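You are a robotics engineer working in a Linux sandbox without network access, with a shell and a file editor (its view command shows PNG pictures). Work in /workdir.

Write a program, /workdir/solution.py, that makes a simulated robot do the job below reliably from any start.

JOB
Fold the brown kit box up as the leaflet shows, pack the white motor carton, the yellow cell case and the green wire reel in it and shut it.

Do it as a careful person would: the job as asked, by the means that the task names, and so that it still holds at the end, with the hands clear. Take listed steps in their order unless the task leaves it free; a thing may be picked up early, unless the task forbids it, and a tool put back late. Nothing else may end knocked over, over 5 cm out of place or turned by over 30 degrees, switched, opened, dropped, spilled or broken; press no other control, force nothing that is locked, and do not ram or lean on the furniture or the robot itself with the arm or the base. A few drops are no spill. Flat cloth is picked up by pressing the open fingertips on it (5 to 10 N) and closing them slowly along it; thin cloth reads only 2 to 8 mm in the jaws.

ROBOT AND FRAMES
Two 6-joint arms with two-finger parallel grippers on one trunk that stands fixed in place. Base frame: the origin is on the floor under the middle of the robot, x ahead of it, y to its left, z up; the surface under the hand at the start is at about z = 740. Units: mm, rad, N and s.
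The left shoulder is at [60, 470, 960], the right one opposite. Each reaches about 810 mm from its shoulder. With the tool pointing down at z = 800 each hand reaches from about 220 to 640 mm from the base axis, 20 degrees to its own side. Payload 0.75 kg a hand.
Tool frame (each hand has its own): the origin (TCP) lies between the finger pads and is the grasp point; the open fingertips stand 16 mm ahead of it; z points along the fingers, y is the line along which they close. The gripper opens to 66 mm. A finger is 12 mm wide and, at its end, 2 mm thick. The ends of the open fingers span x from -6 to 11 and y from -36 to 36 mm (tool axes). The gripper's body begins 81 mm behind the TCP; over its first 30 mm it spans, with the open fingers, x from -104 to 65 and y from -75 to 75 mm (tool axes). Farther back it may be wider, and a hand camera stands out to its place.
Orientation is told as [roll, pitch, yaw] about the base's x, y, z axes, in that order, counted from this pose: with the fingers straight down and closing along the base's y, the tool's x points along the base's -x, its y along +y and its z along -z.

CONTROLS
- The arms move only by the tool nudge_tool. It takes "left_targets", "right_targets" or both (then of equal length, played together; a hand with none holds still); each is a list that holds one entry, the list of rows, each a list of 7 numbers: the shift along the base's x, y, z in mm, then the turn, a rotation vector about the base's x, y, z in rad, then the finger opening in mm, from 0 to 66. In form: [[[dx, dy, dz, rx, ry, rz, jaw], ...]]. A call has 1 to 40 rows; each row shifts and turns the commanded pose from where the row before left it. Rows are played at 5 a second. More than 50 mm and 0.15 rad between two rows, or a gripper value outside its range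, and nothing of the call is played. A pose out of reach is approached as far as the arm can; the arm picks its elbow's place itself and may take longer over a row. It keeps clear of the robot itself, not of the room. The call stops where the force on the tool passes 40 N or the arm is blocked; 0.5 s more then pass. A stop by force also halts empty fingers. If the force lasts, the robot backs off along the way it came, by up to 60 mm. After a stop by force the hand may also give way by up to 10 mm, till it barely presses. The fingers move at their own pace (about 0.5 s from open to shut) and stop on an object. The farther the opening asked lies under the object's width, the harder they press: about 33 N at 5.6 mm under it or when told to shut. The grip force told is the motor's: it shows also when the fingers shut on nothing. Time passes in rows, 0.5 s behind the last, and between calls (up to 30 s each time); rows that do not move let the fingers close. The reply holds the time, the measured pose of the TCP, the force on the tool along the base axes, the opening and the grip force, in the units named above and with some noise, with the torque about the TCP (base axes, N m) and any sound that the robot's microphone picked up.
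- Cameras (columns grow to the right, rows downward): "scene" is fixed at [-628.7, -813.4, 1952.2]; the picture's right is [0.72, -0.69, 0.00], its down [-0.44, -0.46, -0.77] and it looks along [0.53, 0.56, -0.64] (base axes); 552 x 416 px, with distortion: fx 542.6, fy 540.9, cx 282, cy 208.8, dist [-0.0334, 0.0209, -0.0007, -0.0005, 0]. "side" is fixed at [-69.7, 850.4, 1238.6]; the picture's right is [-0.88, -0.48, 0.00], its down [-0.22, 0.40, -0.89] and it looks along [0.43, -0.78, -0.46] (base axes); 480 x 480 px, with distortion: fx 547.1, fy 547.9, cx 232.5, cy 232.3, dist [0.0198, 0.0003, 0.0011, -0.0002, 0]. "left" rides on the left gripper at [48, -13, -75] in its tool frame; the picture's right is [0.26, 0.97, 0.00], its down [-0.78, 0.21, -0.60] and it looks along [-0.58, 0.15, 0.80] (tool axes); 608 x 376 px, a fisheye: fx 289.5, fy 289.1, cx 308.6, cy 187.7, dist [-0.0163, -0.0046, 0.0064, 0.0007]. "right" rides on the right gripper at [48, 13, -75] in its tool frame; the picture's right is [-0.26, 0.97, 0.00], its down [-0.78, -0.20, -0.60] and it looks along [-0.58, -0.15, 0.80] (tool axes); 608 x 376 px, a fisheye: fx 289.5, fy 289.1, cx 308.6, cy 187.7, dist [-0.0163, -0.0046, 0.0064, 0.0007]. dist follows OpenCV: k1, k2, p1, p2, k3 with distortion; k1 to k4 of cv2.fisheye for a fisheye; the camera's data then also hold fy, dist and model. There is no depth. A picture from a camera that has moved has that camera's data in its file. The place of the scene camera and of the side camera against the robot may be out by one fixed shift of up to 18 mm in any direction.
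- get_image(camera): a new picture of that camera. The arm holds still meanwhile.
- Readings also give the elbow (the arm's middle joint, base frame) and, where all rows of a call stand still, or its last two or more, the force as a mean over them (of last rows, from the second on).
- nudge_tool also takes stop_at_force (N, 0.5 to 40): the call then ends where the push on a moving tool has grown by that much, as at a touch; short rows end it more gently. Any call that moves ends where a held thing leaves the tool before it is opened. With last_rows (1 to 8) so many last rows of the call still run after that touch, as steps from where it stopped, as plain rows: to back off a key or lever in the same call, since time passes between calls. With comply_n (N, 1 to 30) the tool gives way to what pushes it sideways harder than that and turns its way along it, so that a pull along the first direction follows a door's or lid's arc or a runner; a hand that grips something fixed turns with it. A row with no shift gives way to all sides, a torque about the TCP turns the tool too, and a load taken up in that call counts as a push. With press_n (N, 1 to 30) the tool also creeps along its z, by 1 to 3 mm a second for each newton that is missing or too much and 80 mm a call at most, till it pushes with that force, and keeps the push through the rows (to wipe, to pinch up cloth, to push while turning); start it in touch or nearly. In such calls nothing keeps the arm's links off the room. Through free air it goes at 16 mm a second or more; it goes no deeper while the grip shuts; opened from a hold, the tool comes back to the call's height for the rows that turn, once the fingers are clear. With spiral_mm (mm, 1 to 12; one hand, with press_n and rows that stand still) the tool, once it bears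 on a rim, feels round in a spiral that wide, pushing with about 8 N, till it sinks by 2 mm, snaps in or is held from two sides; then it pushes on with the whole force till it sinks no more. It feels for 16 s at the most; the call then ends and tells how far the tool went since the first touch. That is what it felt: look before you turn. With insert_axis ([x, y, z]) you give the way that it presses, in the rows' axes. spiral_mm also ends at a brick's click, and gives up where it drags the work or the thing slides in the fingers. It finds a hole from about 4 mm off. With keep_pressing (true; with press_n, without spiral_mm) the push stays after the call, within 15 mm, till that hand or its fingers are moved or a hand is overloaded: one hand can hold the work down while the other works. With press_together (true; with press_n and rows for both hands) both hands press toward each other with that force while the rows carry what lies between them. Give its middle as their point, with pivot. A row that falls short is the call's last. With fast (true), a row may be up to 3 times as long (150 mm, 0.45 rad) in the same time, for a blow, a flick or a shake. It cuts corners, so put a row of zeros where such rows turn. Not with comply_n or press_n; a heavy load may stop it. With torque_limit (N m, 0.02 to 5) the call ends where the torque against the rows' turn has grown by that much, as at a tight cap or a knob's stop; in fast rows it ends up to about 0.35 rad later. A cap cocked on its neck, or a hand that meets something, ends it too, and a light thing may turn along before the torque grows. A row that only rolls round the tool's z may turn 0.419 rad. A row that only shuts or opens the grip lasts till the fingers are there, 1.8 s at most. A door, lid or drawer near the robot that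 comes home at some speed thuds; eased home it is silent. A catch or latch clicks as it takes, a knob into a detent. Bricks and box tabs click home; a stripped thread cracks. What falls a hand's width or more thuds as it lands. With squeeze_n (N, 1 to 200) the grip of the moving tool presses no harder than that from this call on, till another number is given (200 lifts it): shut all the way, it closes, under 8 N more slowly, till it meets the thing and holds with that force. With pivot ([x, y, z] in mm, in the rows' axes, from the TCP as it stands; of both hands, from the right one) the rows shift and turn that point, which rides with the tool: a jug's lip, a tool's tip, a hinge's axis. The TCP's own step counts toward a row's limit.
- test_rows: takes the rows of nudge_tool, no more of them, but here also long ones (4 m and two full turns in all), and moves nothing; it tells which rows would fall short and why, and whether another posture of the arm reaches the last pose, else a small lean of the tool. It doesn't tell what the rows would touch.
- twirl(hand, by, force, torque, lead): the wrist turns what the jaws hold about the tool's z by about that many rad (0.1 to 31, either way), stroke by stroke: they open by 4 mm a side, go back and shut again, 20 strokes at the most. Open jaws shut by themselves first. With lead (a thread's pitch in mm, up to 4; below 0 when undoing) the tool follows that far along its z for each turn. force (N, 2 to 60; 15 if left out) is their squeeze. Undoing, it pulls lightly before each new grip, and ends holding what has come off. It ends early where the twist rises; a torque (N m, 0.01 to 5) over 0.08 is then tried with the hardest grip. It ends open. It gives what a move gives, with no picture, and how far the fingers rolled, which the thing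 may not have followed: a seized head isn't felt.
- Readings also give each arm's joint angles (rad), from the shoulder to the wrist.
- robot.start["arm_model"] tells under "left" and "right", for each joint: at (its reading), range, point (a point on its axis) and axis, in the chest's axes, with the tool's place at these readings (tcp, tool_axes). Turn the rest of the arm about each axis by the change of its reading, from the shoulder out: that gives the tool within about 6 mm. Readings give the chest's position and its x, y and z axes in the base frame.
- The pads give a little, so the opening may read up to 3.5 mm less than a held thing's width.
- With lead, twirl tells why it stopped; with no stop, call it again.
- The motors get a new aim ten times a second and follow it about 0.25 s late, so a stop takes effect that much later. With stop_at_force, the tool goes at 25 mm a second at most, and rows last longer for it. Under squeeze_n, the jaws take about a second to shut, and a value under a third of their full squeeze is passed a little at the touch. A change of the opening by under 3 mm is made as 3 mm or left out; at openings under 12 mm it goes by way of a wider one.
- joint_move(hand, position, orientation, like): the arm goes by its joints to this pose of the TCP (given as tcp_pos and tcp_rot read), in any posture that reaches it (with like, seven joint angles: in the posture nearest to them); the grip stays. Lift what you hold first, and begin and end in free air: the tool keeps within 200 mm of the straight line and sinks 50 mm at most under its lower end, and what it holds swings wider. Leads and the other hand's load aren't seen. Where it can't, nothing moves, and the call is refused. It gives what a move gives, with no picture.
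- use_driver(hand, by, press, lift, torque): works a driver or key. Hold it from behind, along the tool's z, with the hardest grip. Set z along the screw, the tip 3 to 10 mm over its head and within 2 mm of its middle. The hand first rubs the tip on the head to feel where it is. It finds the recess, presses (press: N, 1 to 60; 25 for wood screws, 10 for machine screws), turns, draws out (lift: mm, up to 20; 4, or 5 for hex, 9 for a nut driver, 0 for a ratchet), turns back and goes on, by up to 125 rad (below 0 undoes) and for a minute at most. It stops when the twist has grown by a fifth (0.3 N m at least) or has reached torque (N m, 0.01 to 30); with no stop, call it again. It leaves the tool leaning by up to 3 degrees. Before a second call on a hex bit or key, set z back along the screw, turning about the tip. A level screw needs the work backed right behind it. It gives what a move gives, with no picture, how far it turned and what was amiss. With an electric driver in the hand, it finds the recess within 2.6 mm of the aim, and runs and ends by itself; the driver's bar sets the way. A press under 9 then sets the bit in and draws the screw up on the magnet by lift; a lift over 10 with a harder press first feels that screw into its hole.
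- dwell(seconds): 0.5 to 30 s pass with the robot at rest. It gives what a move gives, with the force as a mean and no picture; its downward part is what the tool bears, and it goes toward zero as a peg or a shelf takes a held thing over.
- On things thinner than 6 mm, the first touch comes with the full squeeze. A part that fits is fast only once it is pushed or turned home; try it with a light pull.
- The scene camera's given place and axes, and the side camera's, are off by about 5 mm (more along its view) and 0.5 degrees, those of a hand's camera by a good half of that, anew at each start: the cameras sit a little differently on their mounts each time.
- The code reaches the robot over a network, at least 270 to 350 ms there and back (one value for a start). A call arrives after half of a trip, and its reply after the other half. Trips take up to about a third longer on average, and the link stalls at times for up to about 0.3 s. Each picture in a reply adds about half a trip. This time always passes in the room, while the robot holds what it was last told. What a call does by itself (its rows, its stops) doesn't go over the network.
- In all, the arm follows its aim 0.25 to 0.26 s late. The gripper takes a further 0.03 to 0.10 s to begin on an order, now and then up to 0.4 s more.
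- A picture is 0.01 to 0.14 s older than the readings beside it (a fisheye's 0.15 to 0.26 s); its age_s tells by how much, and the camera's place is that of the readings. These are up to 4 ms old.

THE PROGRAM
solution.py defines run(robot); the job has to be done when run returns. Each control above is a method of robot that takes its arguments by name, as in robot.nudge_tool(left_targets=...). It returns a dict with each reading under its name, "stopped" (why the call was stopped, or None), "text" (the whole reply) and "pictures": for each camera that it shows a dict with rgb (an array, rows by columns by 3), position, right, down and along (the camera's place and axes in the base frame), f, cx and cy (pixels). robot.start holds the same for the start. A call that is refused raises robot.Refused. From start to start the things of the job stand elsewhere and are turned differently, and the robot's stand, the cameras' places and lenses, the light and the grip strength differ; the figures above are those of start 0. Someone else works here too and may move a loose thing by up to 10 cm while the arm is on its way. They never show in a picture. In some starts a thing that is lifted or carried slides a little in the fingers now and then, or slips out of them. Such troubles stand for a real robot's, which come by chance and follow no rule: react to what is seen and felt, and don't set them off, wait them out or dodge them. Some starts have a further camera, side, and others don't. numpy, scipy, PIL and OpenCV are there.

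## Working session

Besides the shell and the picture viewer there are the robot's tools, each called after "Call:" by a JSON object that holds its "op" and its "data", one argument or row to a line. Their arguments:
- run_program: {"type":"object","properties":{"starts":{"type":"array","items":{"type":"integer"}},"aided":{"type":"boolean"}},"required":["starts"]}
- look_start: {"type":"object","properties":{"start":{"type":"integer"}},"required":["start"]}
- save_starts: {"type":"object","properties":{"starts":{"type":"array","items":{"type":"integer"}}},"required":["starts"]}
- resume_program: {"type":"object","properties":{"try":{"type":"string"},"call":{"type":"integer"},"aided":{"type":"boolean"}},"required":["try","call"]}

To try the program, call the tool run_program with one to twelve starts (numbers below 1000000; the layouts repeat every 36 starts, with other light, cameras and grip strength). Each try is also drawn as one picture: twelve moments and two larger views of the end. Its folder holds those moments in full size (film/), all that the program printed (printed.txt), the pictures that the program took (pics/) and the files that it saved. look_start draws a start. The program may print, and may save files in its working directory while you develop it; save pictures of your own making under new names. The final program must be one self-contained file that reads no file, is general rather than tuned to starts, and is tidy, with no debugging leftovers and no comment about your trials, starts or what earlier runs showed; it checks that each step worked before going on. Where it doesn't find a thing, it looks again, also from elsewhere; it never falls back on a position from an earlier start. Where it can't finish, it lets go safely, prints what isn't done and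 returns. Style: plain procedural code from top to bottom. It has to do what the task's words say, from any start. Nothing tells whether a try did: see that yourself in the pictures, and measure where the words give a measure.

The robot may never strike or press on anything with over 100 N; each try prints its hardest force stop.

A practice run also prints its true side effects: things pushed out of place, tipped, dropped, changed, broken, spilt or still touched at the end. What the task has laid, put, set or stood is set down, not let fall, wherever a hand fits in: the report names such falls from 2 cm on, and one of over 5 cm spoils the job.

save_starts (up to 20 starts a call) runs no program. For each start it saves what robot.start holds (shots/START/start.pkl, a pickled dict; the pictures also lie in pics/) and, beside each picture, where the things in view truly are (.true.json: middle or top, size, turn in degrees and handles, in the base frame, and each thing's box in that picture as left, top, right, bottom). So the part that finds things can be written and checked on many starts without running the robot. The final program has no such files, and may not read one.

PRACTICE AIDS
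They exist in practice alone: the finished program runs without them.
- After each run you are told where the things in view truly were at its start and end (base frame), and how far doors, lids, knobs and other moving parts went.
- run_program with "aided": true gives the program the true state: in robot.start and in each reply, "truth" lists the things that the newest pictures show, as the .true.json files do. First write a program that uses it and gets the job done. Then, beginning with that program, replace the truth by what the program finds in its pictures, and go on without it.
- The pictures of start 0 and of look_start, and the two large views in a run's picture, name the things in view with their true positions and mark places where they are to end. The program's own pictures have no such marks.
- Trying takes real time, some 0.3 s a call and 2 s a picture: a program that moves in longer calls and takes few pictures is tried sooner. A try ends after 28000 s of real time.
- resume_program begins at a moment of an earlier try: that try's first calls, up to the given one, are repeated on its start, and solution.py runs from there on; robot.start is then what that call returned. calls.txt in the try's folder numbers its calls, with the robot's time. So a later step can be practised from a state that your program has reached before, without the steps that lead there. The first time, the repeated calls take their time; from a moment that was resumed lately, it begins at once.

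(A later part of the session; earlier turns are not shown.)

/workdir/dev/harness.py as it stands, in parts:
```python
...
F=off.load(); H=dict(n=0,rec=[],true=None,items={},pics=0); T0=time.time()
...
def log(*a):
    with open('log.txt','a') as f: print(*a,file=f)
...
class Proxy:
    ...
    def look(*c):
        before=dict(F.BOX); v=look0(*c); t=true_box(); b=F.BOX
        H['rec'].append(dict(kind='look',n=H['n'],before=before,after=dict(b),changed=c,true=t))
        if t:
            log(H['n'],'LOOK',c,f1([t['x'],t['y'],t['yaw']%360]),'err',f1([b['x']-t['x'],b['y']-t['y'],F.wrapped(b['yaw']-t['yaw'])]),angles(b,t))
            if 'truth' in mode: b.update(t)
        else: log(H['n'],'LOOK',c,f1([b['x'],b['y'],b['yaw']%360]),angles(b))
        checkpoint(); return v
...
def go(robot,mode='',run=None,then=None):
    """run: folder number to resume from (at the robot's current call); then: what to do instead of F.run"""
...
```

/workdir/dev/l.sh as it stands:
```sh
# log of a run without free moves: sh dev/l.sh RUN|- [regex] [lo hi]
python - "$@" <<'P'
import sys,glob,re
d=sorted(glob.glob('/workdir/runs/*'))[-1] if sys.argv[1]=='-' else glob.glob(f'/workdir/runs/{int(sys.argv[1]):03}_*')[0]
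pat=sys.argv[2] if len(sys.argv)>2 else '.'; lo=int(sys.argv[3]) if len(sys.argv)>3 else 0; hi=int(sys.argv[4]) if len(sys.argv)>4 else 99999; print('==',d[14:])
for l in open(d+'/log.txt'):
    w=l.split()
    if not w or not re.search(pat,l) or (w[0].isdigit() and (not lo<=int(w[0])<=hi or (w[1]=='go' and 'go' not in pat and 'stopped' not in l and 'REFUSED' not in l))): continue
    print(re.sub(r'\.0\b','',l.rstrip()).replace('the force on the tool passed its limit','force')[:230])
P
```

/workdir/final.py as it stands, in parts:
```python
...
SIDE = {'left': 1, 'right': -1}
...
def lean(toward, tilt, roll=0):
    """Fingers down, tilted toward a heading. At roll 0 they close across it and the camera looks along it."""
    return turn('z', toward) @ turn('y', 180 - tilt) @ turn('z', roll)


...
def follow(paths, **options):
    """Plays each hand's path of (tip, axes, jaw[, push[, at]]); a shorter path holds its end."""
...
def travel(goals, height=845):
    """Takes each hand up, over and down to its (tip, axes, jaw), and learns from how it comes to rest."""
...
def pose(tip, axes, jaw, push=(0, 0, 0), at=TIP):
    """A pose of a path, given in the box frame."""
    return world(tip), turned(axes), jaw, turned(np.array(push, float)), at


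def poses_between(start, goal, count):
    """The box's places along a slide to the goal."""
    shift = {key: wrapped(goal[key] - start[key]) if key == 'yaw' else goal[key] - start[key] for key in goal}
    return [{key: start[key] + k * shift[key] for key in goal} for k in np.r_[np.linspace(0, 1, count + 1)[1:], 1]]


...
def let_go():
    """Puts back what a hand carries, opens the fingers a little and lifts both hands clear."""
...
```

```bash
cd /workdir; sed -i 's|glob.glob(f./workdir/runs/{int(sys.argv\[1\]):03}_\*.)\[0\]|glob.glob("/workdir/runs/*"+sys.argv[1].replace("/","_start")+("" if "/" in sys.argv[1] else "_*"))[0]|' dev/l.sh; sh dev/l.sh 56/14; sh dev/l.sh 56/8 | grep -v carry; sh dev/l.sh 56/5 'CAL|left|right|ITEM'
```

```text
== 056_start14
45 CAL 23 l1.4 r1.9 r1.8 l1.4 l1.4 l0.6 l1.6 l1.3 l0.9 l2.2 l2.1 l1.7 l1.1 r1.1 r0.3 r0.6 r0.6 r0.4 r1 r1 r1.3 r0.5 err [-8.3 -1.5 -0.2]
    left [4.2 -9 4.1 0.9 34.9 -29] [0.9 1.7 6.7] [1 0.8 -0.1]
    right [3.3 -3.1 5.3 -14.9 32.9 72.2] [3.1 -1.2 -0] [1.4 -3.4 1]
45 CAL 23 l1.5 r1.9 r1.8 l1.4 l1.4 l0.7 l1.7 l1.4 l0.8 l2.3 l2 l1.5 l2.1 l1.2 r1.1 r0.3 r0.6 r0.6 r0.4 r1 r1 r1.3 r0.4 err [-8.2 -1.6 -0.2]
    left [4.8 -8.7 3.9 0.8 34.3 -28.3] [0.6 1.7 6.4] [0.4 1.7 -0.1]
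    right [2.9 -3.2 5.5 -14.9 32.8 72] [3.1 -1.2 -0] [1.4 -3.4 1]
47 ITEM wire reel [354.5 364.5 26] 2.00 true [361 366 20 754 0]
49 carry:1050 l [80.5 -376.8 9] d[0.4 0.5 0] r[-0 -0.1 -0] F[-2 -1 9] g49.4
50 carry:1059 l [79.1 -375.5 26.5] d[-1.1 1.8 3.5] r[0.1 0.1 0.1] F[2 -0 -6] g49.4
52 carry:1063 l [79 -413.9 8.9] d[0.1 -0.7 -0.1] r[-0.2 -0.2 0.7] F[2 -1 10] g49.4
53 carry:1065 l [75 -412.4 102.3] d[-3.9 0.8 3.3] r[0.2 0.7 0.2] F[-0 -1 -5] g63.5
56 LOOK () [397.8 -17.9 173.4] err [-8 -1.3 -0.3]
58 ITEM motor carton [505.5 273.5 26] 2.09 true [512 276 -154 755 0]
60 carry:1050 l [-80.3 -303.2 9] d[-0.4 1.2 -0] r[0.1 -0.2 -0.4] F[-2 1 7] g35.3
61 carry:1059 l [-79.7 -303.7 21.8] d[0.1 0.7 -1.2] r[-0.1 -0.5 -0.5] F[1 -0 -6] g35.3
62 go carry:1061 l [-70.4 -431.5 71.6] d[-1.2 -0.9 0.6] r[-0.2 0.2 -0] F[-3 0 1] g0 stopped in row 9 (left hand): the held thing left the tool; the commanded pose is now the
64 let_go:1197 l [-71.5 -429.9 143.2] d[-2.3 0.6 2.2] r[0.2 0.3 -0.4] F[1 0 -4] g12.2
67 LOOK () [397.8 -17.9 173.4] err [-8 -1.1 -0.3]
69 ITEM motor carton [365.5 409.5 1] 0.96 true [519 381 -175 755 0]
74 ITEM motor carton [513 378.5 5] 2.06 true [519 381 -175 755 0]
76 carry:1050 l [-74 -409.6 8.5] d[0.7 -0.1 -0.5] r[-0.2 -0 0.2] F[-3 -0 8] g35.3
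77 carry:1059 l [-73.3 -409.1 23.2] d[1.4 0.3 0.2] r[-0.1 -0.3 0.2] F[2 -2 -6] g35.3
79 carry:1063 l [-68.4 -430.9 9.3] d[0.7 -0.4 0.3] r[-0.1 0 -0.1] F[-1 -1 5] g35.3
80 carry:1065 l [-70.2 -431.8 103] d[-1.1 -1.4 4] r[-0.3 0.5 -0.1] F[1 -1 -4] g45.6
83 LOOK () [397.8 -17.9 173.4] err [-7.7 -1.4 -0.3]
86 drag_blank:769 l [2.4 -36.4 5.2] d[2.4 -1.4 2.2] r[0.1 0.1 -0.2] F[5 -6 19] g0 | r [5.6 213.1 2.5] d[5.6 3.1 -0.5] r[0 -0.9 1] F[7 8 18] g0
87 drag_blank:776 l [12.6 61.2 9] d[12.6 96.2 -61] r[1 0.9 -6.3] F[6 -9 1] g0 | r [42 306.1 3] d[42 96.1 -67] r[-0 -1 -5.8] F[-6 -5 4] g0 stopped in row 3 (right hand): force at 40 N (the reading
88 let_go:1197 l [14.7 58.9 71.9] d[2.1 -2.3 -7.1] r[-0.9 -0.5 -0.3] F[1 -1 -4] g12.2
89 let_go:1197 r [43.8 307.5 70.1] d[1.8 1.4 -2.9] r[0.2 -0.3 0.2] F[0 1 -5] g12.2
92 LOOK () [401.9 -13.9 173.9] err [0.8 102.3 0.6]
95 drag_blank:769 l [-0.1 -36.6 5] d[-0.1 -1.6 2] r[0.1 0.1 0.1] F[3 -5 20] g0 | r [2.8 211.4 3.1] d[2.8 1.4 0.1] r[0.2 -0.3 0.5] F[6 7 18] g0
96 drag_blank:776 l [-0.5 -34.2 71.2] d[-0.5 0.8 1.2] r[0.5 0.3 0.1] F[1 -0 -4] g0 | r [-0.8 210.7 70.5] d[-0.8 0.7 0.5] r[-0.2 -0.1 -0.3] F[1 0 -4] g0
99 LOOK () [418 -16.6 177.7] err [0.1 101.1 -1.3]
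wall 138 t 244.9
== 056_start8
45 CAL 23 l1.1 r1.3 r2.1 l0.8 l1.4 l0.8 l1.3 l1.6 l1 l1.7 l2 l1.1 l2.1 l3.6 r2.1 r0.4 r0.6 r0.6 r0.3 r0.9 r0.7 r0.8 err [-0.9 1.3 0.1]
    left [30 3.6 -9.6 -76.6 17.7 46.1] [-3.1 -0.5 7] [-4.8 3.5 -0.2]
    right [20.9 -0.2 0.7 -45.3 -12.5 52.4] [-0.5 1.3 2.4] [0.3 -3.1 0.2]
45 CAL 23 l1.1 r1.3 r2.1 l0.8 l1.3 l0.8 l1.3 l1.6 l1 l1.7 l2 l1.1 l2.1 l3.6 r2.1 r0.5 r0.7 r0.6 r0.4 r0.9 r0.6 r0.7 err [-0.9 1.4 0.1]
    left [30 3.6 -9.6 -76.6 17.7 46] [-3.1 -0.5 6.9] [-4.7 3.4 -0.2]
    right [21 -0 0.6 -45.4 -12.5 52.5] [-0.6 1.3 2.3] [0.3 -2.9 0.2]
47 ITEM motor carton [576.5 305 59] 1.51 true [570 294 59 755 0]
56 LOOK () [441 72 174.1] err [-0.3 0.2 0.1]
59 drag_blank:769 l [0.4 -35.2 4.9] d[0.4 -0.2 1.9] r[0 0.1 -0.1] F[5 -4 15] g0 | r [0.4 211.2 3.4] d[0.4 1.2 0.4] r[0.1 0 0] F[2 2 20] g0
60 drag_blank:776 l [-1.5 -34.4 72.7] d[-1.5 0.6 2.7] r[-0 0.5 0.3] F[1 -2 -4] g0 | r [1.2 210.2 68] d[1.2 0.2 -2] r[0.2 0 -0.1] F[2 1 -5] g0
63 LOOK () [432.6 79.1 175.5] err [-0.8 0.2 0.2]
66 drag_blank:769 l [0.5 -35.1 3.8] d[0.5 -0.1 0.8] r[-0 0.2 0] F[0 -1 21] g0 | r [0 210.8 3.6] d[0 0.8 0.6] r[0 0 0.2] F[-0 1 17] g0
67 drag_blank:776 l [-1 -35.1 68.8] d[-1 -0.1 -1.2] r[-0.1 0.5 0.2] F[2 -1 -5] g0 | r [-2.5 209.9 71] d[-2.5 -0.1 1] r[-0.1 0.5 -0.1] F[1 1 -6] g0
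70 LOOK () [425.3 81.3 176.7] err [-0.6 -0 0.2]
73 drag_blank:769 l [1.4 -36.4 3.8] d[1.4 -1.4 0.8] r[-0.2 -0.1 -0.3] F[3 -3 19] g0 | r [0.4 211.1 3.8] d[0.4 1.1 0.8] r[0.1 0.1 0.1] F[3 3 19] g0
74 drag_blank:776 l [-0.7 -35.5 71.2] d[-0.7 -0.5 1.2] r[0.1 0.3 0.3] F[1 -1 -4] g0 | r [-0.7 209.9 70.4] d[-0.7 -0.1 0.4] r[-0.1 0.3 -0.5] F[2 1 -5] g0
77 LOOK () [424.9 81.8 176.7] err [-0.5 0.2 0.1]
TROUBLE sliding the box into place did not work
wall 118 t 210.1
== 056_start5
48 CAL 23 l2.7 r1.9 r1.4 l3 l0.7 l1.3 l0.7 l2.9 l0.8 l2 l1.8 l3 l2.4 l2.1 r1.7 r0.7 r0.4 r0.7 r0.6 r0.4 r1.3 r0.7 r0.4 err [-0.2 -0.2 0]
    left [-16.2 -3.5 -0.1 49 -2.5 11.5] [-1 0.2 2.9] [0.9 0.9 -0.1]
    right [0.1 0.8 1.3 0 -5.2 -14.6] [3 -2.1 3.1] [-0.1 2.5 0.4]
48 CAL 23 l2.7 r1.9 r1.4 l3 l0.7 l1.3 l0.7 l2.9 l0.8 l2 l1.9 l3.1 l2.4 l2.1 r1.7 r0.7 r0.4 r0.7 r0.6 r0.4 r1.3 r0.7 r0.4 err [-0.3 -0.1 0]
    left [-16.3 -3.5 -0.1 49.1 -2.5 11.6] [-1 0.1 2.8] [0.8 0.9 -0.1]
    right [0.2 0.9 1.3 0 -5.2 -14.6] [3 -2.1 3.1] [-0.1 2.5 0.4]
50 ITEM cell case [536 280 18] 1.05 true [516 276 17 751 0]
61 ITEM cell case [516 274 17] 1.89 true [516 276 17 751 0]
```

```bash
cd /workdir; cat > solution.py <<'E'
import sys; sys.path.insert(0,'/workdir/dev')
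import harness; from harness import F, log
import numpy as np
def run(robot):
    def drag(tilt,roll,jaw,force,d,toward=100):
        B=F.BOX; spots={'left':(0,-35),'right':(0,210)}; a=np.array([B['x'],B['y']])
        fin=lambda h,z,f=0:F.pose([*spots[h],z],F.lean(toward*F.SIDE[h],tilt,roll*F.SIDE[h]),jaw,(0,0,-f))
        for h in F.SIDE: F.travel({h:fin(h,25)})
        F.follow({h:[fin(h,*k) for k in((14,),(7,),(4,3),(4,force),(4,force))] for h in F.SIDE},squeeze_n=200); P={h:[] for h in F.SIDE}
        for p in F.poses_between(dict(B),dict(x=B['x']+d[0],y=B['y']+d[1],yaw=B['yaw']),8):
            B.update(p)
            for h in F.SIDE: P[h].append(fin(h,4,force))
        F.follow(P); F.follow({h:[fin(h,z) for z in(4,12,40,70)] for h in F.SIDE}); B.update(x=a[0]+d[0]/2,y=a[1]+d[1]/2); F.look(); log('RES',tilt,roll,jaw,force,d,(np.array([B['x'],B['y']])-a).round(1))
    def then():
        for k in((0,90,0,4,(-20,0)),(0,90,40,4,(20,0)),(12,0,0,4,(-20,0)),(12,0,30,4,(20,0)),(10,90,0,3,(-20,0)),(10,90,0,7,(20,0)),(25,180,0,4,(-20,0))):
            try: drag(*k)
            except F.Trouble as e: log('RES',k,e); F.let_go(); F.look()
    harness.go(robot,'truth',run=('056',56),then=then)
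E
sed -i 's|glob.glob(f./workdir/runs/{run\[0\]}_\*/rec.pkl.)\[0\]|glob.glob(f"/workdir/runs/{run[0]}_start{__import__(chr(111)+chr(115)).getcwd().split(chr(116))[-1]}/rec.pkl")[0]|' dev/harness.py; grep -n 'rec.pkl' dev/harness.py | cut -c1-200
```

```text
71:            rec=pickle.load(open(glob.glob(f"/workdir/runs/{run[0]}_start{__import__(chr(111)+chr(115)).getcwd().split(chr(116))[-1]}/rec.pkl")[0],'rb')); marks=[x for x in rec if x['kind']=='mark'
79:    finally: log('wall',round(time.time()-T0),'t',F.LINK['reply']['t']); pickle.dump(H['rec'],open('rec.pkl','wb'))
```

Call:
{"op": "resume_program", "data": {
  "try": "056_start8",
  "call": 56,
  "aided": true
}}

```text
start 8: the program ran to its end; ended at 301 s after 56 calls; force stops 0; side effects: none; picture: runs/057_start8/film.png
truly, at the start (base frame, mm): brown kit box middle [441.0, 72.0, 741.0], turned 174.0 degrees; white motor carton middle [570.0, 294.0, 755.0], turned 59.0 degrees; brown kit box inside top [441.0, 70.0, 743.0], turned 174.0 degrees; yellow cell case middle [561.0, -455.0, 751.0], turned -21.0 degrees; green wire reel middle [534.0, 426.0, 754.0], turned -53.0 degrees; brown kit box right lid wing middle [317.0, -147.0, 741.0], turned to 0.0 degrees (shut 90.0, open 0.0); brown kit box right back ear middle [319.0, -32.0, 741.0], turned to 0.0 degrees (shut 90.0, open 0.0); brown kit box lid middle [418.0, -154.0, 741.0], turned to 0.0 degrees (shut 90.0, open 0.0); brown kit box back wall middle [429.0, -44.0, 741.0], turned to -0.0 degrees (shut 90.0, open 0.0); brown kit box right front ear middle [343.0, 200.0, 741.0], turned to -0.0 degrees (shut 90.0, open 0.0); brown kit box front wall middle [453.0, 188.0, 741.0], turned to -0.0 degrees (shut 90.0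, open 0.0); brown kit box wall top middle [456.0, 215.0, 741.0], turned to -0.0 degrees (shut 90.0, open 0.0); brown kit box lid flap middle [407.0, -260.0, 741.0], turned to 0.0 degrees (shut 90.0, open 0.0); brown kit box inner wall middle [459.0, 243.0, 741.0], turned to 0.0 degrees (shut 90.0, open 0.0); brown kit box right side middle [330.0, 83.0, 741.0], turned to 0.0 degrees (shut 90.0, open 0.0); brown kit box left lid wing middle [518.0, -168.0, 741.0], turned to 0.0 degrees (shut 90.0, open 0.0)
truly, at the end (base frame, mm): brown kit box middle [451.0, 72.0, 741.0], turned 173.0 degrees; white motor carton middle [407.0, 400.0, 755.0], turned 0.0 degrees; brown kit box inside top [451.0, 70.0, 743.0], turned 173.0 degrees; yellow cell case middle [561.0, -455.0, 751.0], turned -21.0 degrees; green wire reel middle [534.0, 426.0, 754.0], turned -53.0 degrees; brown kit box lid flap middle [413.0, -259.0, 742.0], turned to 0.1 degrees (shut 90.0, open 0.0); brown kit box inner wall middle [471.0, 243.0, 742.0], turned to -0.0 degrees (shut 90.0, open 0.0); brown kit box wall top middle [468.0, 215.0, 742.0], turned to -0.0 degrees (shut 90.0, open 0.0); brown kit box right front ear middle [354.0, 202.0, 742.0], turned to 0.0 degrees (shut 90.0, open 0.0); brown kit box front wall middle [464.0, 188.0, 742.0], turned to 0.0 degrees (shut 90.0, open 0.0); brown kit box lid middle [425.0, -154.0, 741.0], turned to -0.0 degrees (shut 90.0, open 0.0); brown kit box right lid wing middle [324.0, -145.0, 742.0], turned to 0.3 degrees (shut 90.0, open 0.0); brown kit box left lid wing middle [525.0, -168.0, 742.0], turned to 0.1 degrees (shut 90.0, open 0.0); brown kit box left front ear middle [575.0, 176.0, 742.0], turned to 0.0 degrees (shut 90.0, open 0.0);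 brown kit box right side middle [341.0, 85.0, 742.0], turned to 0.1 degrees (shut 90.0, open 0.0); brown kit box back wall middle [438.0, -43.0, 741.0], turned to 0.0 degrees (shut 90.0, open 0.0)
truly, parts that move: brown kit box right lid wing turns from 90 (shut) to 0 (open) degrees: 0 at the start, 0 to 0.3 on the way, 0.3 at the end; brown kit box right back ear turns from 90 (shut) to 0 (open) degrees: 0 at the start, 0 to 0.1 on the way, 0.1 at the end; brown kit box lid turns from 90 (shut) to 0 (open) degrees: 0 at the start, 0 to 0 on the way, -0 at the end; brown kit box back wall turns from 90 (shut) to 0 (open) degrees: -0 at the start, -0 to -0 on the way, 0 at the end; brown kit box right front ear turns from 90 (shut) to 0 (open) degrees: -0 at the start, -0 to -0 on the way, 0 at the end; brown kit box front wall turns from 90 (shut) to 0 (open) degrees: -0 at the start, -0 to -0 on the way, 0 at the end; brown kit box wall top turns from 90 (shut) to 0 (open) degrees: -0 at the start, -0 to -0 on the way, -0 at the end; brown kit box lid flap turns from 90 (shut) to 0 (open) degrees: 0 at the start, 0 to 0.1 on the way, 0.1 at the end
```

```bash
cd /workdir; sh dev/l.sh - | awk '/RES/{print p; print} {if($2=="-"||$2~/^-/){n++; if(n%3==2)p=$0}}' | cut -c1-200; sh dev/l.sh - | tail -3
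```

```text
60 - l [-2.7 -38 4.3] d[-2.7 -3 0.3] r[-0.2 0.1 0.2] F[-11 6 -1] g0 | r [-1.6 211.2 3.9] d[-1.6 1.2 -0.1] r[0 0.1 -0.6] F[-9 -8 -1] g0
RES 0 90 0 4 (-20, 0) [-10.4   0.5]
68 - l [1.6 -33 3.8] d[1.6 2 -0.2] r[0 -0.4 -0.1] F[9 -6 7] g39.8 | r [1.9 209.3 3.7] d[1.9 -0.7 -0.3] r[0.1 -0.2 -0.1] F[10 8 7] g39.8
RES 0 90 40 4 (20, 0) [17.6  0.2]
76 - l [-2.7 -36.8 5.2] d[-2.7 -1.8 1.2] r[-0 0.1 0.4] F[-9 4 -1] g0 | r [-3.5 211.3 5.2] d[-3.5 1.3 1.2] r[-0 0.1 -0.4] F[-9 -6 -2] g0
RES 12 0 0 4 (-20, 0) [-10.8  -0.5]
84 - l [0.7 -33 5.8] d[0.7 2 1.8] r[-0.1 -0.1 -0.3] F[11 -5 9] g29.6 | r [1.6 208.7 4.3] d[1.6 -1.3 0.3] r[0 -0.5 -0.3] F[10 7 8] g29.6
RES 12 0 30 4 (20, 0) [16.3 -0.4]
92 - l [-2.1 -37.2 4.6] d[-2.1 -2.2 0.6] r[0 0.4 0.1] F[-10 5 -3] g0 | r [-1.5 211.4 3.7] d[-1.5 1.4 -0.3] r[-0.2 0.2 -0.2] F[-8 -6 -3] g0
RES 10 90 0 3 (-20, 0) [-9.6 -0.1]
100 - l [1.9 -35 4] d[1.9 -0 -0] r[-0.4 -0.4 0] F[14 -7 13] g0 | r [2.9 210.2 2.9] d[2.9 0.2 -1.1] r[0.3 -0.5 0.2] F[12 9 15] g0
RES 10 90 0 7 (20, 0) [18.7  0.5]
108 - l [-3 -36.6 7.1] d[-3 -1.6 3.1] r[0.4 0.4 -0.1] F[-10 3 -2] g0 | r [-2.4 211.2 5.8] d[-2.4 1.2 1.8] r[-0.2 0.2 0] F[-9 -5 -1] g0
RES 25 180 0 4 (-20, 0) [-11.2  -0.1]
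112 LOOK () [451.2 72.2 173.4] err [-0.8 0.4 0.2]
RES 25 180 0 4 (-20, 0) [-11.2  -0.1]
wall 107 t 299.5
```

```bash
cd /workdir; wc -l src/*.py; cat src/p1_head.py src/p2_move.py
```

```text
  143 src/p1_head.py
  142 src/p2_move.py
  283 src/p3_see.py
   55 src/p4_find.py
  104 src/p5_look.py
  270 src/p6_fold.py
  188 src/p7_pack.py
   91 src/p8_run.py
 1276 total
"""Fold the kit box, pack the motor carton, the cell case and the wire reel in it, and shut it.

Lengths are in mm, forces in N and the box's angles in degrees. The box frame has its origin under the middle of the
box's bottom, +Y toward the lid and z up from the table. The hand cameras do all the looking.
"""
import cv2
import numpy as np
from scipy.optimize import least_squares
from scipy.spatial.transform import Rotation

TABLE = 740.0
SIDE = {'left': 1, 'right': -1}
OTHER = {'left': 'right', 'right': 'left'}
TIP = np.array([3.0, 0.0, 16.0])                        # midway between the fingertips, in the tool frame
JOINT_LOW = np.array([-3.04, -1.80, 0.05, -3.04, -1.82, -3.04])
JOINT_HIGH = np.array([3.02, 1.19, 3.07, 3.02, 2.16, 3.02])
DEAD_BAND = np.array([3, 23, 9, 1.5, 5, 3.5]) / 1000    # rad by which friction lets a joint trail its command
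SAG = np.array([0, 3.1, 1.0, 10, 6, 5]) / 1000          # rad for each N m of the arm's weight
STIFFNESS = np.array([130, 200, 600, 36, 100, 25.0])    # N m for each rad

LINK = {}       # the robot, its last reply, and whether left and right are swapped for a box that lies end for end
ARM = {}        # for each hand: its commanded pose, its aim and its calibration
BOX = {}        # the box's place (x, y, yaw) and the angle of each crease
ITEM = {}       # for each item on the table: x, y, yaw


class Trouble(Exception):
    """A step did not work."""


# ---------------------------------------------------------------- geometry and kinematics

def turn(axis, degrees):
    c, s = np.cos(np.radians(degrees)), np.sin(np.radians(degrees))
    return np.array({'x': [[1, 0, 0], [0, c, -s], [0, s, c]], 'y': [[c, 0, s], [0, 1, 0], [-s, 0, c]],
                     'z': [[c, -s, 0], [s, c, 0], [0, 0, 1]]}[axis])


def rotation(vector):
    return cv2.Rodrigues(np.asarray(vector, float))[0]


def rotvec(matrix):
    return Rotation.from_matrix(matrix).as_rotvec()


def unit(v):
    return np.asarray(v, float) / (np.linalg.norm(v, axis=-1, keepdims=True) + 1e-9)


def heading(degrees):
    return np.array([np.cos(np.radians(degrees)), np.sin(np.radians(degrees))])


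def wrapped(degrees):
    return (degrees + 180) % 360 - 180


def lean(toward, tilt, roll=0):
    """Fingers down, tilted toward a heading. At roll 0 they close across it and the camera looks along it."""
    return turn('z', toward) @ turn('y', 180 - tilt) @ turn('z', roll)


def between(keys, steps):
    """Rows that lead through the given keys, so many steps from each to the next."""
    keys = np.array(keys, float)
    times = np.linspace(0, len(keys) - 1, (len(keys) - 1) * steps + 1)[1:]
    return np.array([np.interp(times, np.arange(len(keys)), column) for column in keys.T]).T


def shoulder(hand):
    return np.array([60.0, 470.0 * SIDE[hand], 960.0])


def chain(hand, q):
    """The TCP, the tool's axes, and a point and an axis for each joint."""
    s, d = -SIDE[hand], np.degrees(q)
    base = turn('z', s * d[0])
    upper = base @ turn('y', d[1])
    fore = upper @ turn('y', d[2])
    twist = fore @ turn('z', s * d[3])
    tool = twist @ turn('y', d[4]) @ turn('z', s * d[5])
    elbow = shoulder(hand) + upper @ [60, 0, 300]
    wrist = elbow + fore @ [0, 0, 300]
    points = np.array([shoulder(hand), shoulder(hand), elbow, wrist, wrist, wrist])
    axes = np.array([s * base[:, 2], base[:, 1], base[:, 1], s * fore[:, 2], twist[:, 1], s * tool[:, 2]])
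    return wrist + 199.7 * tool[:, 2], tool, points, axes


def forward(hand, q):
    return chain(hand, q)[:2]


def inverse(hand, tcp, axes, like=None):
    """Joint angles for a pose of the TCP, or None out of reach."""
    s, upper, bend = -SIDE[hand], np.hypot(60, 300), np.arctan2(60, 300)
    wrist = tcp - 199.7 * axes[:, 2] - shoulder(hand)
    far = np.linalg.norm(wrist)
    at_shoulder = (far ** 2 + upper ** 2 - 300 ** 2) / (2 * far * upper)
    at_elbow = (far ** 2 - upper ** 2 - 300 ** 2) / (2 * upper * 300)
    if max(abs(at_shoulder), abs(at_elbow)) > 1:
        return None
    q1 = np.arctan2(wrist[1], wrist[0])
    q2 = np.arctan2(np.hypot(*wrist[:2]), wrist[2]) - np.arccos(at_shoulder) - bend
    q3 = np.arccos(at_elbow) + bend
    m = (turn('z', np.degrees(q1)) @ turn('y', np.degrees(q2 + q3))).T @ axes
    q = np.array([s * q1, q2, q3, s * np.arctan2(m[1, 2], m[0, 2]), np.arccos(np.clip(m[2, 2], -1, 1)),
                  s * np.arctan2(m[2, 1], -m[2, 0])])
    flipped = np.r_[q[:3], q[3] - np.copysign(np.pi, q[3]), -q[4], q[5] - np.copysign(np.pi, q[5])]
    return flipped if like is not None and np.abs(flipped - like).sum() < np.abs(q - like).sum() else q


def joint_torques(hand, q, force, at):
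    """Torques that a force at a point of the tool takes."""
    tcp, tool, points, axes = chain(hand, q)
    return (np.cross(tcp + tool @ at - points, force) * axes).sum(1) / 1000


def droop(hand, q):
    """How far the arm's own weight turns each joint."""
    _, tool, points, axes = chain(hand, q)
    links = (((points[1] + points[2]) / 2, 0.8, 2), ((points[2] + points[3]) / 2, 0.9, 3),
             (points[3] + 110 * tool[:, 2] - 12 * tool[:, 0], 1.1, 6))
    return SAG * sum((np.cross(middle - points, [0, 0, -9.81 * mass]) * axes).sum(1) * (np.arange(6) < bearers)
                     for middle, mass, bearers in links) / 1000


def comfortable(hand, tip, axes):
    """Whether the arm takes this pose well clear of its limits and of a straight wrist."""
    q = inverse(hand, tip - axes @ TIP, axes)
    return q is not None and q[1] < 1.15 and q[2] > 0.42 and abs(q[3]) < 1.7 and 0.3 < q[4] < 2.05 and abs(q[5]) < 2.9


def eased(hand, tip, axes):
    """The pose, leant away from the shoulder as far as the reach needs."""
    across = np.cross(unit((tip - shoulder(hand)) * [1, 1, 0]), [0, 0, 1])
    for tilt in np.radians(np.arange(45)):
        leant = rotation(across * tilt) @ axes
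        q = inverse(hand, tip - leant @ TIP, leant)
        if q is not None and q[1] < 1.13 and q[2] > 0.45:
            break
    return tip, leant


# ---------------------------------------------------------------- moving the arms

def real(hand):
    return hand if LINK['mirror'] > 0 else OTHER[hand]


def joints(hand):
    return np.delete(np.array(LINK['reply'][real(hand) + '_joint angles'], float), 2)


def gap(hand):
    return float(np.clip(LINK['reply'][real(hand) + '_finger_gap'], 0, 66))


def tip_pose(hand, q):
    tcp, axes = forward(hand, q + ARM[hand]['calibration'][:6])
    return tcp + axes @ TIP, axes


def aim(hand):
    return tip_pose(hand, ARM[hand]['q'])


def reset_command(hand):
    """After a stop the robot commands the pose it stands in; the next free move corrects what is left."""
    q = joints(hand)
    ARM[hand].update(q=q, command=forward(hand, q - ARM[hand]['trim'] - droop(hand, q)), lost=True)


def take_over(mirror):
    """Starts afresh. With mirror -1 the program works in the room's mirror image, with the hands swapped."""
    LINK['mirror'] = mirror
    for hand in SIDE:
        ARM[hand] = {'calibration': np.zeros(12), 'trim': np.zeros(6), 'way': np.zeros(6), 'push': np.zeros(3),
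                     'jaw': 66, 'brightest': -9, 'load': None}
        reset_command(hand)


def command_row(hand, tip, axes, jaw, push=(0, 0, 0), at=TIP):
    """A row that brings the fingertips truly there and pushes so at a point of the tool, for all the arm's give."""
    arm, push = ARM[hand], np.array(push, float)
    offsets = arm['calibration'][:6]
    q = inverse(hand, tip - axes @ TIP, axes, arm['q'] + offsets)
    if q is None or (q - offsets < JOINT_LOW).any() or (q - offsets > JOINT_HIGH).any():
        raise Trouble(f'the {real(hand)} hand cannot reach the place')
    step = q - offsets - arm['q'] + 0.25 * joint_torques(hand, q, push - arm['push'], at) / STIFFNESS
    moved = np.clip(np.abs(step) / 0.0015, 0, 1)
    way = (1 - moved) * arm['way'] + moved * np.sign(step)
    arm.update(q=q - offsets, way=way, push=push, jaw=jaw, last=(tip, axes, jaw, push, at))
    if push[2] < -9:    # a firm press has to outweigh the shoulder's friction while that joint lifts
        push = push + [0, 0, 800 * min(0, way[1]) * STIFFNESS[1] * DEAD_BAND[1] / np.hypot(*(tip - shoulder(hand))[:2])]
    lead = DEAD_BAND * way + joint_torques(hand, q, push, at) / STIFFNESS - arm['trim'] - droop(hand, arm['q'])
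    (old_tcp, old_axes), (tcp, tool) = arm['command'], forward(hand, arm['q'] + lead)
    shift, spin = tcp - old_tcp, rotvec(tool @ old_axes.T)
    shift, spin = unit(shift) * min(np.linalg.norm(shift), 49), unit(spin) * min(np.linalg.norm(spin), 0.148)
    arm['command'] = old_tcp + shift, rotation(spin) @ old_axes
    m = LINK['mirror']
    return np.r_[shift * [1, m, 1], spin * [m, 1, m], jaw].tolist()


def follow(paths, **options):
    """Plays each hand's path of (tip, axes, jaw[, push[, at]]); a shorter path holds its end."""
    count = max(len(path) for path in paths.values())
    paths = {hand: (path + path[-1:] * count)[:count] for hand, path in paths.items()}
    for start in range(0, count, 40):
        kept = {hand: dict(ARM[hand]) for hand in paths}
        try:
            rows = {real(hand) + '_targets': [[command_row(hand, *pose) for pose in path[start:start + 40]]]
                    for hand, path in paths.items()}
            reply = LINK['reply'] = LINK['robot'].nudge_tool(**rows, **options)
        except (Trouble, LINK['robot'].Refused) as why:
            ARM.update(kept)
            raise Trouble(str(why)) from None
        LINK['heard'] += reply['text']
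        stop = reply['stopped'] or ('out of reach' in reply['text'] and 'a pose was out of reach')
        if stop:
            for hand in SIDE:
                reset_command(hand)
            if 'left the tool' not in stop:
                raise Trouble(stop)
            played = start + int(stop.split('row ')[1].split()[0])
            return follow({hand: paths[hand][min(played, count - 1):] if hand in paths else [ARM[hand]['last']]
                           for hand in SIDE}, **options)


def straight(start, end, jaw, twist=0.1):
    shift, spin = end[0] - start[0], rotvec(end[1] @ start[1].T)
    count = int(max(np.linalg.norm(shift) / 35, np.linalg.norm(spin) / twist)) + 1
    return [(start[0] + shift * k, rotation(spin * k) @ start[1], jaw) for k in np.arange(1, count + 1) / count]


def swing(hand, start, end, jaw):
    """A free path whose turn follows the joints, so that the wrist never wraps round."""
    first = inverse(hand, start[0] - start[1] @ TIP, start[1], ARM[hand]['q'])
    last = inverse(hand, end[0] - end[1] @ TIP, end[1])
    if first is None or last is None:
        raise Trouble(f'the {real(hand)} hand cannot reach the place')
    poses = [forward(hand, first + (last - first) * k)[1] for k in np.linspace(0, 1, 9)]
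    spin = sum(np.linalg.norm(rotvec(a @ b.T)) for a, b in zip(poses, poses[1:]))
    count = int(max(np.linalg.norm(end[0] - start[0]) / 35, spin / 0.11)) + 1
    return [(start[0] + (end[0] - start[0]) * k, forward(hand, first + (last - first) * k)[1], jaw)
            for k in np.arange(1, count + 1) / count]


def travel(goals, height=845):
    """Takes each hand up, over and down to its (tip, axes, jaw), and learns from how it comes to rest."""
    paths, before = {}, {hand: joints(hand) for hand in goals}
    for hand, (tip, axes, jaw, *_) in goals.items():
        here = aim(hand)
        above = eased(hand, np.r_[here[0][:2], max(here[0][2], height)], here[1])
        over = eased(hand, np.r_[tip[:2], max(tip[2], height)], axes)
        path = straight(here, above, ARM[hand]['jaw']) + swing(hand, above, over, jaw) + straight(over, (tip, axes), jaw)
        path = [here] + [(*eased(hand, *step[:2]), step[2]) for step in path[:-1]] + path[-1:] * 2
        paths[hand] = [step for a, b in zip(path, path[1:]) for step in straight(a, b, b[2], 0.135)]
    follow(paths)
    for hand in goals:
        arm, q = ARM[hand], joints(hand)
        if arm.pop('lost', False):
            (tcp, axes), (wanted, wanted_axes) = forward(hand, q), forward(hand, arm['q'])
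            arm['command'] = arm['command'][0] + tcp - wanted, axes @ wanted_axes.T @ arm['command'][1]
        else:
            telling = (np.abs(arm['way']) > 0.9) & (np.abs(q - before[hand]) > 0.001)
            arm['trim'] = arm['trim'] + 0.8 * np.clip(q - arm['q'], -0.008, 0.008) * telling


def lift(hand, rise=60, jaw=None):
    tip, axes = aim(hand)
    jaw = ARM[hand]['jaw'] if jaw is None else jaw
    follow({hand: [(*eased(hand, tip + [0, 0, z], axes), jaw) for z in (0, 0, 6, rise / 3 + 4, rise * 2 / 3, rise)]})


def watching(hand, spot, toward, tilt, distance, roll=0):
    """The hand's pose from which its camera sees a spot of the table in the part that the open fingers leave free."""
    axes = lean(toward, tilt, roll)
    eye = np.r_[spot[:2], TABLE] - axes @ turn('y', -14) @ [0, 0, distance]
    return (*eased(hand, eye + axes @ (TIP - [48, 0, -75]), axes), 66)


def take_picture(hand):
    return make_view(hand, LINK['robot'].get_image(camera=real(hand))['pictures'][real(hand)])
```

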